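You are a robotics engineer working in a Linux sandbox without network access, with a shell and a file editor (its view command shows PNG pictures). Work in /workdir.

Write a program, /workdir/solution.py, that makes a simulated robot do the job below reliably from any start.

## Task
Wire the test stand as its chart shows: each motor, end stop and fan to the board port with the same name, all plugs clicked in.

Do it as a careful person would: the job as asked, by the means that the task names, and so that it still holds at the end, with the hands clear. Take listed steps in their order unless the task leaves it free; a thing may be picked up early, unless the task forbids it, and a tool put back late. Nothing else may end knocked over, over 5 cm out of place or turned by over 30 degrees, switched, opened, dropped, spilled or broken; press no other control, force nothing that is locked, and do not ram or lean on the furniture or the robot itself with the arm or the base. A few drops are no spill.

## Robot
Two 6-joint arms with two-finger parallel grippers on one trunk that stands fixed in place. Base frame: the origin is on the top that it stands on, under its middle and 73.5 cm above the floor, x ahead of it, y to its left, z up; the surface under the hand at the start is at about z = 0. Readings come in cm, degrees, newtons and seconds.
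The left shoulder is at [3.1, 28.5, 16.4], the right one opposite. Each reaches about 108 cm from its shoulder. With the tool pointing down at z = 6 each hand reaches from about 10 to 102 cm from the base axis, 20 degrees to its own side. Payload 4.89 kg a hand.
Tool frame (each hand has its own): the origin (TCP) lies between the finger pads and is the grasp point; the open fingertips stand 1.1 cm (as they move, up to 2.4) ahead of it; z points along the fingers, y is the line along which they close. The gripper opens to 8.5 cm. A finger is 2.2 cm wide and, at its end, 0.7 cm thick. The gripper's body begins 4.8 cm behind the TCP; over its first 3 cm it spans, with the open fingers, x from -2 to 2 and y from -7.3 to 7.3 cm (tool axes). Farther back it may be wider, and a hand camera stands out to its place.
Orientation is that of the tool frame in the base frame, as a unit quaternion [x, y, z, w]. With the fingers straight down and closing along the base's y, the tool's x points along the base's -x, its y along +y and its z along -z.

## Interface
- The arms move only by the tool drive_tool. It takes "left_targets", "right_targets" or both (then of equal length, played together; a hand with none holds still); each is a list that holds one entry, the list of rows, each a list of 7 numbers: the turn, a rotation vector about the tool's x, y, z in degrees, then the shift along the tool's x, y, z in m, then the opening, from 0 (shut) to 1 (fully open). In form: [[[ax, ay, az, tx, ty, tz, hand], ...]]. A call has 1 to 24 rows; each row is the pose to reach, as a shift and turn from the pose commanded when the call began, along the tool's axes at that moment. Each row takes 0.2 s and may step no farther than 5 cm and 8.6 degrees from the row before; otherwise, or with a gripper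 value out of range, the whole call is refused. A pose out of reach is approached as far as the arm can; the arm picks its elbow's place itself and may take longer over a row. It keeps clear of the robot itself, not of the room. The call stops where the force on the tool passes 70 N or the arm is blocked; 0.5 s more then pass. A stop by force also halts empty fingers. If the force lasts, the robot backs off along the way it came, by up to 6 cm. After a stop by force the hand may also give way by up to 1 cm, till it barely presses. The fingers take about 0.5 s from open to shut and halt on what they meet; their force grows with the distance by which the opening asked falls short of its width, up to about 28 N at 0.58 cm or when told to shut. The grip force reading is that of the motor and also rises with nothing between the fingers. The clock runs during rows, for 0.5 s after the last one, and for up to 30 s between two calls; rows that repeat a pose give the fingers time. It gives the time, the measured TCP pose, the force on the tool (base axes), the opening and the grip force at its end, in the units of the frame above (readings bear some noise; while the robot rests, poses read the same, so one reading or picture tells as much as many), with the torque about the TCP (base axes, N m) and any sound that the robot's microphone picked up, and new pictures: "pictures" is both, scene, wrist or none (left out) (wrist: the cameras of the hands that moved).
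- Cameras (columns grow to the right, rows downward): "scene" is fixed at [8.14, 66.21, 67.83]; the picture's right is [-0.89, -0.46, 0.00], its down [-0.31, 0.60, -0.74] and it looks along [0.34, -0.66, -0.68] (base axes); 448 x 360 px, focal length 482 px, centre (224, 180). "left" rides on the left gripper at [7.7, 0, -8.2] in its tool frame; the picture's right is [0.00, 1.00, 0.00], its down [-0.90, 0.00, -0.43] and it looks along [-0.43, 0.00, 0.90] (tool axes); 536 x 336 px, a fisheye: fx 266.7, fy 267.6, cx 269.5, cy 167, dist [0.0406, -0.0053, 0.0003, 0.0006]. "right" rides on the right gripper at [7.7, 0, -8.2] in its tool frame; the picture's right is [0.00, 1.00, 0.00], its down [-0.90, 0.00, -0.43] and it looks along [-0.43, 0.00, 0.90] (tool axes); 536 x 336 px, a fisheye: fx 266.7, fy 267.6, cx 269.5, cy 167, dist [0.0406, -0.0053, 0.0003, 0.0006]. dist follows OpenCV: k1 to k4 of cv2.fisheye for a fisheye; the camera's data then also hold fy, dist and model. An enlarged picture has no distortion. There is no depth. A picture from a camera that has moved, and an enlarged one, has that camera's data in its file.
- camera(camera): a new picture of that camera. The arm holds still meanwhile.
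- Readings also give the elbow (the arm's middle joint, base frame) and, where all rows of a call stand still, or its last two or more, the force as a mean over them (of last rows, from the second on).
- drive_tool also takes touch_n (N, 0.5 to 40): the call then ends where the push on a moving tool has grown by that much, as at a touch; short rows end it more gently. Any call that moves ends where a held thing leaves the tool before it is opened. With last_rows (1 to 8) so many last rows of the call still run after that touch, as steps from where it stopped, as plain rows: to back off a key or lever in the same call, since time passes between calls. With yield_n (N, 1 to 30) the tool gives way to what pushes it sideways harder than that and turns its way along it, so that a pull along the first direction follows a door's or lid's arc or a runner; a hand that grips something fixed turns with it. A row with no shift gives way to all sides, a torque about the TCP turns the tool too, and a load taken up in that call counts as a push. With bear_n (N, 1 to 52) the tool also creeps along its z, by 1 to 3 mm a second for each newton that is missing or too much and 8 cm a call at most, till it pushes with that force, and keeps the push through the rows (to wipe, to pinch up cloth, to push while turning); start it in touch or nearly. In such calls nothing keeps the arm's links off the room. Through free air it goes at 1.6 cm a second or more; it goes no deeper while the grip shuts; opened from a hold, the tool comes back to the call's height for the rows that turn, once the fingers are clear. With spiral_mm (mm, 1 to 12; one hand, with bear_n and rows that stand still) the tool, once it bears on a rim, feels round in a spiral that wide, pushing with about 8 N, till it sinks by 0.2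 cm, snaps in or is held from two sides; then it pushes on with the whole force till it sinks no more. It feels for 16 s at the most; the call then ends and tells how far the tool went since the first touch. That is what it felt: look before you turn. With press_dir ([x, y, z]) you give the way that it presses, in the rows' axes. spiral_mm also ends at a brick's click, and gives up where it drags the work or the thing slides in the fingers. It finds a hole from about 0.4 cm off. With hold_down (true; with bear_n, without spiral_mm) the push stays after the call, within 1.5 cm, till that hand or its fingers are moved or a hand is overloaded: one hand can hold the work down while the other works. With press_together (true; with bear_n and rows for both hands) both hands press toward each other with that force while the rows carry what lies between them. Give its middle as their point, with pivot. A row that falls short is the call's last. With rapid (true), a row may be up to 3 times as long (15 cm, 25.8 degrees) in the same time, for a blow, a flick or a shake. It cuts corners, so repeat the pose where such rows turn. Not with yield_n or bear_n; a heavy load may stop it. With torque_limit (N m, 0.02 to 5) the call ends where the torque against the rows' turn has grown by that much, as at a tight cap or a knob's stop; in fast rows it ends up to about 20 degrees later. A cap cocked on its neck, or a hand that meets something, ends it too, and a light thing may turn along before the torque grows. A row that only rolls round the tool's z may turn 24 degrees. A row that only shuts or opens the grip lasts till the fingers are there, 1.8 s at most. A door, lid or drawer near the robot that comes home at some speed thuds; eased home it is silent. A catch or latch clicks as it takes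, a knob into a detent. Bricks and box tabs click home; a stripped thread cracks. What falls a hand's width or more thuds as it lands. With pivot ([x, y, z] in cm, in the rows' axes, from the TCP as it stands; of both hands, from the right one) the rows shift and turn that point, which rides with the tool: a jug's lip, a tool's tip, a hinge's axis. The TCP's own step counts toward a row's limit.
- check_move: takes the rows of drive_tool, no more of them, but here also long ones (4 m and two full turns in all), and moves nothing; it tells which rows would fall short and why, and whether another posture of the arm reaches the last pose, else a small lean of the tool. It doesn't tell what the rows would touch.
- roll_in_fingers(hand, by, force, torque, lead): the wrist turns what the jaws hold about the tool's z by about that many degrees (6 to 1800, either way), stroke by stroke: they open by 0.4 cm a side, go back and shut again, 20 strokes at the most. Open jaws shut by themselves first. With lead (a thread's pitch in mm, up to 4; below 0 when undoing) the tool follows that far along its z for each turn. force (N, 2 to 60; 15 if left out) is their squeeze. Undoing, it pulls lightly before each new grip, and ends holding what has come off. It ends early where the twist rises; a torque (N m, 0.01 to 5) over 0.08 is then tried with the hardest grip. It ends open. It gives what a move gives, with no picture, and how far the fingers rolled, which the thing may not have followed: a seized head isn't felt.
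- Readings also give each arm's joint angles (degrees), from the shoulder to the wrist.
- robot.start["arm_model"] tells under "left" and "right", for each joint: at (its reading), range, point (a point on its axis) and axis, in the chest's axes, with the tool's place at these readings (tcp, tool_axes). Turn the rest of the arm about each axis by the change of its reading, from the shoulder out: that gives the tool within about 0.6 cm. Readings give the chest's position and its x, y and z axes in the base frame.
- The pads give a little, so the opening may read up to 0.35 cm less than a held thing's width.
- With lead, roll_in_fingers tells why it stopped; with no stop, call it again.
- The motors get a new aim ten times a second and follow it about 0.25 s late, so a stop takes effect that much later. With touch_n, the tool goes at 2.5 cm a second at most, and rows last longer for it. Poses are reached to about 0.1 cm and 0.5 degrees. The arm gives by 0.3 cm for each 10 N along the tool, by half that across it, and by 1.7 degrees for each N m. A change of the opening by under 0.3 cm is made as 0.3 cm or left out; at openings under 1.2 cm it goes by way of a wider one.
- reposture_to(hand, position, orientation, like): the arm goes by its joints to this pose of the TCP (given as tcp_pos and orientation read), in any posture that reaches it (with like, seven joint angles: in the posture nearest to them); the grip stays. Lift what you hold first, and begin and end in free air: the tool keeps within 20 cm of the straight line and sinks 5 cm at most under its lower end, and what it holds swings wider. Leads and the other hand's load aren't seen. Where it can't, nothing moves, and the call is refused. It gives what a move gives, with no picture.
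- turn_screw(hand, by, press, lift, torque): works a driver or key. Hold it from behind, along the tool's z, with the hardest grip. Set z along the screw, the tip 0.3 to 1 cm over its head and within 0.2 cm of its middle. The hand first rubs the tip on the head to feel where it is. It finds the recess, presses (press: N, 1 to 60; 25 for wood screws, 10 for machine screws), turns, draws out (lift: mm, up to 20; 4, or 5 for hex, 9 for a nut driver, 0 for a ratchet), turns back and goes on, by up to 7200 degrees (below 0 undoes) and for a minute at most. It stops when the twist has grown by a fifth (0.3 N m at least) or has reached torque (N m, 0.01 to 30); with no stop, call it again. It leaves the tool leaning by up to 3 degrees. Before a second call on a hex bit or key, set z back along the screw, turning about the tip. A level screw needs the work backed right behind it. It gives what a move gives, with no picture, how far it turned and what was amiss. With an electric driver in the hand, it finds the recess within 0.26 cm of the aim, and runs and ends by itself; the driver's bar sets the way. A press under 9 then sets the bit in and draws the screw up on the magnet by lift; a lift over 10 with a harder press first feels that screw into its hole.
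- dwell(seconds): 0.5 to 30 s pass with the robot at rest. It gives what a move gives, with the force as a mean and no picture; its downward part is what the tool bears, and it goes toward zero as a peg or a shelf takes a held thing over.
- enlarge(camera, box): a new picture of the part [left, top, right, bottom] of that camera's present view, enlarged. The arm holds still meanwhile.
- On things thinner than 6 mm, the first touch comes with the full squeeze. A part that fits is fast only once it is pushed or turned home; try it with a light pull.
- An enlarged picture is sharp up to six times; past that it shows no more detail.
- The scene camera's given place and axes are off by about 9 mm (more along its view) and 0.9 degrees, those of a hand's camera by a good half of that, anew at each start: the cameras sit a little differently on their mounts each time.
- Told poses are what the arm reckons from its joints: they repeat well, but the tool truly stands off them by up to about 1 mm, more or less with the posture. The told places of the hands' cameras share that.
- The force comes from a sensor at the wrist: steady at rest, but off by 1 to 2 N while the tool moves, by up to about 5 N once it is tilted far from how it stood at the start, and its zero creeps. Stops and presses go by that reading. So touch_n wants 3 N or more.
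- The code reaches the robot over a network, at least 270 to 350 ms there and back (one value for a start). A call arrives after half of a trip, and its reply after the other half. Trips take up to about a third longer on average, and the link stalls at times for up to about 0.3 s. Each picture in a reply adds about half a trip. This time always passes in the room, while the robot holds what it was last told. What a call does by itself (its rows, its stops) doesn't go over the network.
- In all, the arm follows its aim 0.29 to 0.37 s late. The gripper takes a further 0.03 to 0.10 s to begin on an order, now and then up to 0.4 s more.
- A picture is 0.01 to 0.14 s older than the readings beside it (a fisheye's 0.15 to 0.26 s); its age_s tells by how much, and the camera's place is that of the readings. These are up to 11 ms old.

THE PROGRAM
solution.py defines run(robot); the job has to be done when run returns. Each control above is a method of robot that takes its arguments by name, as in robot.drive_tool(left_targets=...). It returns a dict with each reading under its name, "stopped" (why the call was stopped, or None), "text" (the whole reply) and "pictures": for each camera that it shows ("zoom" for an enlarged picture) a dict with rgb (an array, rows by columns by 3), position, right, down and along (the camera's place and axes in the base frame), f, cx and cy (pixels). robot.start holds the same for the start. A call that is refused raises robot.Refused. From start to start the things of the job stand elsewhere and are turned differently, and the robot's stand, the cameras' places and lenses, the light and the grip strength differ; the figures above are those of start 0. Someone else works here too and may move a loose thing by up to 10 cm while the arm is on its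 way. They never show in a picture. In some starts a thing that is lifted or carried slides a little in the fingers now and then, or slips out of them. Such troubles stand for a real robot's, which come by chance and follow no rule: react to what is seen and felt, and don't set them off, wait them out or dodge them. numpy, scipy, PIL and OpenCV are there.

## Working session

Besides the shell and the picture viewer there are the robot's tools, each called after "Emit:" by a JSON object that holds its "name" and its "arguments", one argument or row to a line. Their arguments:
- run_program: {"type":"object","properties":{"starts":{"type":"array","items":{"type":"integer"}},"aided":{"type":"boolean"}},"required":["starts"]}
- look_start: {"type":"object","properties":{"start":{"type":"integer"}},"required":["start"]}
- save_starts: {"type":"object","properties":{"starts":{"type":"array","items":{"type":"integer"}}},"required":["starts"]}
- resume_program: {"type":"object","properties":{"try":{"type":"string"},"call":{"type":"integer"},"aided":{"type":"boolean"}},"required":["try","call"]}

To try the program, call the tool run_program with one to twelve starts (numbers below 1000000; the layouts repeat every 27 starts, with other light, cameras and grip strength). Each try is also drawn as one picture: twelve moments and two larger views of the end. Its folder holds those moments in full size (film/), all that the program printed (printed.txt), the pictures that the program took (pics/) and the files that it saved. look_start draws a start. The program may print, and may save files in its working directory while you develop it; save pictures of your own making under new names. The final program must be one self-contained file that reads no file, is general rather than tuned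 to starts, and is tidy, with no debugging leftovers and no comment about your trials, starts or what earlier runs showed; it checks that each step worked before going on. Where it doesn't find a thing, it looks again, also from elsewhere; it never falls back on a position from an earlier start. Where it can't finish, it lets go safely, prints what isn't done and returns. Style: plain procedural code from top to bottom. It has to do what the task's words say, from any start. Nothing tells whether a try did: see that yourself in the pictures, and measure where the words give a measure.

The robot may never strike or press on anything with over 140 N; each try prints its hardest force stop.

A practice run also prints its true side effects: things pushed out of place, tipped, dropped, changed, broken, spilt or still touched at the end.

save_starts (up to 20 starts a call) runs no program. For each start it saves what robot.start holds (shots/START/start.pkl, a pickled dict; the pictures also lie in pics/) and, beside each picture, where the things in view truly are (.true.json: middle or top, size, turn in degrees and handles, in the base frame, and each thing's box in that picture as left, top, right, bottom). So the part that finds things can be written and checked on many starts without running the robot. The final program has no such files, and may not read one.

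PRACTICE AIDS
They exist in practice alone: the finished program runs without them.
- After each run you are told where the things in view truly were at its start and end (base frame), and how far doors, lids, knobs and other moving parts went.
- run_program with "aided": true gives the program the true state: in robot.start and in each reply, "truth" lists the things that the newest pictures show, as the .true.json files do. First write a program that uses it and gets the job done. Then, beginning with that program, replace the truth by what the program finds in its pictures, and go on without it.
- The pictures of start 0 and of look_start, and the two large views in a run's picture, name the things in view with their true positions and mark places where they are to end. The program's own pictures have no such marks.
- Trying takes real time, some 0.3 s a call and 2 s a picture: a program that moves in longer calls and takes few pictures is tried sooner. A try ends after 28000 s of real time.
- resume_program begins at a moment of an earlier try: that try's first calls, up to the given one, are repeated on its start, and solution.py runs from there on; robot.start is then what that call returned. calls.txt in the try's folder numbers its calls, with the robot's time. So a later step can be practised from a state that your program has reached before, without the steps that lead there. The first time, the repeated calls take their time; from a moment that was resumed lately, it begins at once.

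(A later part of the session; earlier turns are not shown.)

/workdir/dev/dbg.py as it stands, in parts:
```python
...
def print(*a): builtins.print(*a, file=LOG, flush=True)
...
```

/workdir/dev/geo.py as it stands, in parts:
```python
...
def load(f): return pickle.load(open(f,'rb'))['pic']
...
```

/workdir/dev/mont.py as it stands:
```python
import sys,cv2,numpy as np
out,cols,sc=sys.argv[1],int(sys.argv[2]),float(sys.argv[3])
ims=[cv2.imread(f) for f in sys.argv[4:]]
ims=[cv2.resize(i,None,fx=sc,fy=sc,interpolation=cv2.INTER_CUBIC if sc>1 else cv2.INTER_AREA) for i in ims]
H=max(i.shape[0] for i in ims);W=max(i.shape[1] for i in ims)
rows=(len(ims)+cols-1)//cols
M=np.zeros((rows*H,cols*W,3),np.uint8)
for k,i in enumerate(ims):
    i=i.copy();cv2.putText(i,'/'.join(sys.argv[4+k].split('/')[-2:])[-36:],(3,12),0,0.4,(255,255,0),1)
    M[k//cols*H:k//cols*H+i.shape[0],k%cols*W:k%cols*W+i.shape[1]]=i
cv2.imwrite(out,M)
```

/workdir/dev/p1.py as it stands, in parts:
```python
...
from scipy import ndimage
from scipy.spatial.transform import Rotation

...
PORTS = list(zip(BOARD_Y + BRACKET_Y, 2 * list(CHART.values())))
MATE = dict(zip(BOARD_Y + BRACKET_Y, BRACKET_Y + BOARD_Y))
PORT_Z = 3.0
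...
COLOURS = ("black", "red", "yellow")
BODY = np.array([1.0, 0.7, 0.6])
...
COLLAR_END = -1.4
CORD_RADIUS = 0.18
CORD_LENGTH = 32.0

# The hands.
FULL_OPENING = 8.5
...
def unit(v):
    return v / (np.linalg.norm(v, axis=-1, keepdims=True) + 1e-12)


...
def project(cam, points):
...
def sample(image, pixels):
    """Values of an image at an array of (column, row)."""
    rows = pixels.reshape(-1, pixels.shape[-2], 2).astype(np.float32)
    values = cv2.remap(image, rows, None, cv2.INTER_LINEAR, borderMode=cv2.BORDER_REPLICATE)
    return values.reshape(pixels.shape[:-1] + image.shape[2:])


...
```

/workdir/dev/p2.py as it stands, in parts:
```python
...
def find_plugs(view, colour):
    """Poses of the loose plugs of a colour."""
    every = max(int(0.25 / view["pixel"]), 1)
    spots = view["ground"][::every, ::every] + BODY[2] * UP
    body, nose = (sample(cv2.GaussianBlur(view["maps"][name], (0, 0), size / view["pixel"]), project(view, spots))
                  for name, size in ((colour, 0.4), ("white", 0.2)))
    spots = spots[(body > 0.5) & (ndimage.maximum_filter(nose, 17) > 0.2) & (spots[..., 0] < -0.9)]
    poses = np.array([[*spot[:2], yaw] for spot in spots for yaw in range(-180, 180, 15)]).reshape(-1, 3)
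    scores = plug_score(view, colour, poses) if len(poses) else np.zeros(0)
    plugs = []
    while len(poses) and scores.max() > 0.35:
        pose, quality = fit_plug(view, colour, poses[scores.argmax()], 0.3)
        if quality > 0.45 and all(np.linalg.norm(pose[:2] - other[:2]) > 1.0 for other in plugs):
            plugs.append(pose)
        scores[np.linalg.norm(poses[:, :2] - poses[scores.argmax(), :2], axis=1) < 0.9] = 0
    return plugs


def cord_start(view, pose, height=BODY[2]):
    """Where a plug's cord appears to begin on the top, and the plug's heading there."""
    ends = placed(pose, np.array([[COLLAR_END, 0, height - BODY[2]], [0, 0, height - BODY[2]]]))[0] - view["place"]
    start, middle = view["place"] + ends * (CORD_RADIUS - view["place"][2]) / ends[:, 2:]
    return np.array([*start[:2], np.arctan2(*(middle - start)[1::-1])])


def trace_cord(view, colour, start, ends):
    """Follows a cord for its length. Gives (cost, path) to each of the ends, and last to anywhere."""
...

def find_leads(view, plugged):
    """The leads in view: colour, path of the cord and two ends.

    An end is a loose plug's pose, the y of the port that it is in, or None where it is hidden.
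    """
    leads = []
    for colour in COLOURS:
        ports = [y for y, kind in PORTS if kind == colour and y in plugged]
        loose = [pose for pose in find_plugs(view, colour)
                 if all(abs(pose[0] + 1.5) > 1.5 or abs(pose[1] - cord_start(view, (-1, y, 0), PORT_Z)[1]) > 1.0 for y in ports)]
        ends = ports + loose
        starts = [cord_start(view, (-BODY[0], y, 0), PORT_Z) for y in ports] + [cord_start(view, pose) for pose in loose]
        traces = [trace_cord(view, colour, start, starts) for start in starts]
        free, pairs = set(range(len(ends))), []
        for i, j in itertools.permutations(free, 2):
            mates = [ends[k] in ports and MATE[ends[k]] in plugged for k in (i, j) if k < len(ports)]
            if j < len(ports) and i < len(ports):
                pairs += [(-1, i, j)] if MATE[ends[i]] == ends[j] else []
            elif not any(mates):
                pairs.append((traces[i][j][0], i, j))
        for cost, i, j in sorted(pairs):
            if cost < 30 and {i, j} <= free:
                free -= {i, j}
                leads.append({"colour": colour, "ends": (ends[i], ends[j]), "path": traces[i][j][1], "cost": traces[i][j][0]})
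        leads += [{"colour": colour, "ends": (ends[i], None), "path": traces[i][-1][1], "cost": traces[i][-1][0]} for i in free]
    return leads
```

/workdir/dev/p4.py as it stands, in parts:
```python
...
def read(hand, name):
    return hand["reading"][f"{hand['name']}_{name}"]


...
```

View /workdir/v/a.png

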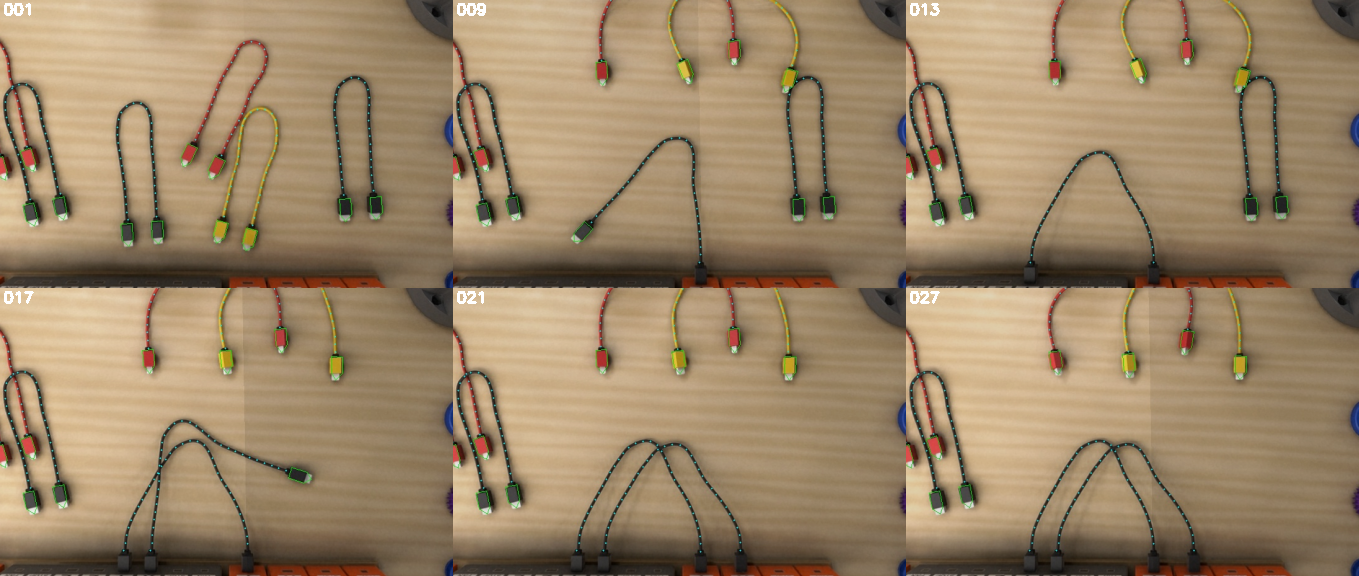

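```bash
cd /workdir/dev; cp p2.py p2_old.py; cp p4.py p4_old.py
python3 - <<'E'
s=open('p1.py').read()
s=s.replace('''    rows = pixels.reshape(-1, pixels.shape[-2], 2).astype(np.float32)
    values = cv2.remap(image, rows, None, cv2.INTER_LINEAR, borderMode=cv2.BORDER_REPLICATE)
    return values.reshape(pixels.shape[:-1] + image.shape[2:])
''','''    count = pixels.size // 2
    rows = np.resize(pixels.astype(np.float32), (count // 1000 + 1, 1000, 2))
    values = cv2.remap(image, rows, None, cv2.INTER_LINEAR, borderMode=cv2.BORDER_REPLICATE)
    return values.reshape(-1, *image.shape[2:])[:count].reshape(pixels.shape[:-1] + image.shape[2:])
''')
s=s.replace("from scipy.spatial.transform import Rotation","from scipy.spatial import cKDTree\nfrom scipy.spatial.transform import Rotation")
s=s.replace("CORD_LENGTH = 32.0\n","CORD_LENGTH = 32.0\nBOW_DEPTH = 14.5\n")
open('p1.py','w').write(s)
s=open('p2.py').read()
s=s.replace('''    body, nose = (sample(cv2.GaussianBlur(view["maps"][name], (0, 0), size / view["pixel"]), project(view, spots))
                  for name, size in ((colour, 0.4), ("white", 0.2)))
    spots = spots[(body > 0.5) & (ndimage.maximum_filter(nose, 17) > 0.2) & (spots[..., 0] < -0.9)]
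''','''    body, around, nose = (sample(cv2.GaussianBlur(view["maps"][name], (0, 0), size / view["pixel"]), project(view, spots))
                          for name, size in ((colour, 0.4), (colour, 1.5), ("white", 0.2)))
    spots = spots[(body > 0.5) & (around < 0.65) & (ndimage.maximum_filter(nose, 17) > 0.2) & (spots[..., 0] < -0.9)]
''')
s=s.replace("np.linalg.norm(pose[:2] - other[:2]) > 1.0 for","np.linalg.norm(pose[:2] - other[:2]) > 1.25 for")
i=s.index('def find_leads')
s=s[:i]+'''def bow(port):
    """The curve in which a lead lies between a port and its mate."""
    angles = np.linspace(0, np.pi, 65)
    ys = (port + MATE[port]) / 2 + (port - MATE[port]) / 2 * np.cos(angles)
    return np.c_[-1.5 - (BOW_DEPTH - 1.5) * np.sin(angles), ys, np.full(len(ys), CORD_RADIUS)]


def cord_end(path):
    """The pose of a plug that would sit at the start of a cord's path."""
    way = unit(path[0, :2] - path[3, :2])
    return np.array([*(path[0, :2] - COLLAR_END * way), np.degrees(np.arctan2(way[1], way[0]))])


def find_leads(view, plugged):
    """The leads in view, each with its colour, the path of its cord, and its two ends in the path's order.

    An end has the port that it is in, or the pose of its loose plug, and whether that was seen or only guessed.
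    """
    leads = []
    for colour in COLOURS:
        ports = [y for y, kind in PORTS if kind == colour and y in plugged]
        loose = [pose for pose in find_plugs(view, colour)
                 if all(pose[0] < -3 or abs(pose[1] - cord_start(view, (-1, y, 0), PORT_Z)[1]) > 1.0 for y in ports)]
        ends = [{"port": y, "pose": None, "seen": True} for y in ports] + [{"port": None, "pose": pose, "seen": True} for pose in loose]
        starts = [cord_start(view, (-BODY[0], y, 0), PORT_Z) for y in ports] + [cord_start(view, pose) for pose in loose]
        traces = [trace_cord(view, colour, start, starts) for start in starts]
        free, pairs = set(range(len(ends))), []
        for i, j in itertools.permutations(free, 2):
            first, second = (MATE.get(ends[k]["port"]) for k in (i, j))
            if first in plugged and first == ends[j]["port"]:
                pairs.append((traces[i][j][0] - 1e6, i, j))
            elif first not in plugged and second not in plugged and None in (first, second):
                pairs.append((traces[i][j][0], i, j))
        for cost, i, j in sorted(pairs):
            if cost < 30 and {i, j} <= free:
                free -= {i, j}
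                path = traces[i][j][1] if traces[i][j][0] < 40 else bow(ends[i]["port"])
                leads.append({"colour": colour, "path": path, "ends": (ends[i], ends[j])})
        for i in free:
            path = traces[i][-1][1]
            leads.append({"colour": colour, "path": path, "ends": (ends[i], {"port": None, "pose": cord_end(path[::-1]), "seen": False})})
    return leads
'''
open('p2.py','w').write(s)
E
python3 - <<'E'
import pickle
d=pickle.load(open('/workdir/shots/3/start.pkl','rb'))
print(d.keys()); print(d['arm_model']['left']); print(d['text'][:1500])
E
cat /workdir/runs/014_start5/calls.txt | head -30; cat /workdir/runs/014_start5/printed.txt | head
```

```text
dict_keys(['stopped', 'text', 'clock', 'left_tcp_pos', 'left_orientation', 'left_ft_force', 'left_ft_torque', 'left_gripper_width', 'left_grasp_force', 'left_joint angles', 'left_elbow', 'right_tcp_pos', 'right_orientation', 'right_ft_force', 'right_ft_torque', 'right_gripper_width', 'right_grasp_force', 'right_joint angles', 'right_elbow', 'chest position', 'chest axes', 'pictures', 'arm_model'])
{'at': [20.72, 11.98, 0.0, 83.59, 95.57, 89.98, 20.73], 'range': [[-170.0, 170.0], [-95.0, 112.0], [0.0, 0.0], [2.0, 164.0], [-66.0, 273.0], [-170.0, 170.0], [-175.0, 175.0]], 'point': [[6.0, 42.0, 0.0], [1.12, 29.09, 0.0], [1.12, 29.09, 0.0], [14.01, 38.22, 41.58], [50.5, 24.42, 37.77], [46.0, 12.54, 37.77], [55.35, 9.0, 27.77]], 'axis': [[0.0, 0.0, -1.0], [0.3539, 0.9353, 0.0], [0.0, 0.0, 0.0], [0.3539, 0.9353, 0.0], [-0.3539, -0.9353, 0.0], [0.9353, -0.3539, -0.0001], [0.0002, 0.0003, 1.0]], 'slides': [False, False, False, False, False, False, False], 'tcp': [55.35, 8.99, 13.56], 'tool_axes': [[-1.0, -0.0001, 0.0002], [-0.0001, 1.0, -0.0003], [-0.0002, -0.0003, -1.0]]}
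clock: 0.0
left_tcp_pos: [55.37, 8.99, 29.95]
left_orientation: [0.0, 1.0, 0.0, 0.0]
left_ft_force: [0.0, 0.0, 0.0]
left_ft_torque: [0.0, 0.0, 0.0]
left_gripper_width: 8.53
left_grasp_force: 0.2
left_joint angles: [20.7, 12.0, 0.0, 83.6, 95.6, 90.0, 20.7]
left_elbow: [14.0, 38.2, 57.98]
right_tcp_pos: [45.68, -32.6, 36.91]
right_orientation: [0.0, 1.0, 0.0, 0.0]
right_ft_force: [0.0, 0.0, 0.0]
right_ft_torque: [0.0, 0.0, 0.0]
right_gripper_width: 8.53
right_grasp_force: 0.0
right_joint angles: [-5.9, -14.3, 0.0, 99.2, 84.8, 90.0, -5.9]
right_elbow: [-4.4, -40.19, 57.61]
chest position: [0.0, 0.01, 16.39]
chest axes: [[1.0, 0.0, 0.0], [0.0, 1.0, 0.0], [0.0, 0.0, 1.0]]
1 4.8 s drive_tool
2 8.2 s drive_tool
3 11.0 s drive_tool
4 11.3 s camera
5 14.2 s drive_tool
6 14.5 s camera
7 17.9 s drive_tool
8 18.2 s enlarge
9 20.7 s drive_tool
10 21.0 s enlarge
11 23.5 s drive_tool
12 23.8 s enlarge
13 26.5 s drive_tool
14 26.9 s enlarge
15 29.2 s drive_tool
16 29.4 s enlarge
17 32.7 s drive_tool
18 33.0 s enlarge
19 33.5 s enlarge
20 36.2 s check_move
21 39.6 s drive_tool
22 41.3 s drive_tool
23 42.7 s drive_tool
24 44.1 s drive_tool
25 45.5 s drive_tool
26 47.5 s drive_tool
27 48.9 s drive_tool
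28 50.7 s drive_tool
29 51.0 s camera
30 52.9 s drive_tool
```

```bash
cd /workdir; python3 dev/mont.py v/a.png 4 0.75 runs/014_start5/00{6_close.jpg,7_hand.png,8_in.png} runs/014_start5/023_close.jpg runs/014_start5/026_close.jpg $(ls runs/011_start0/*close.jpg | head -3)
```

```text
(no output)
```

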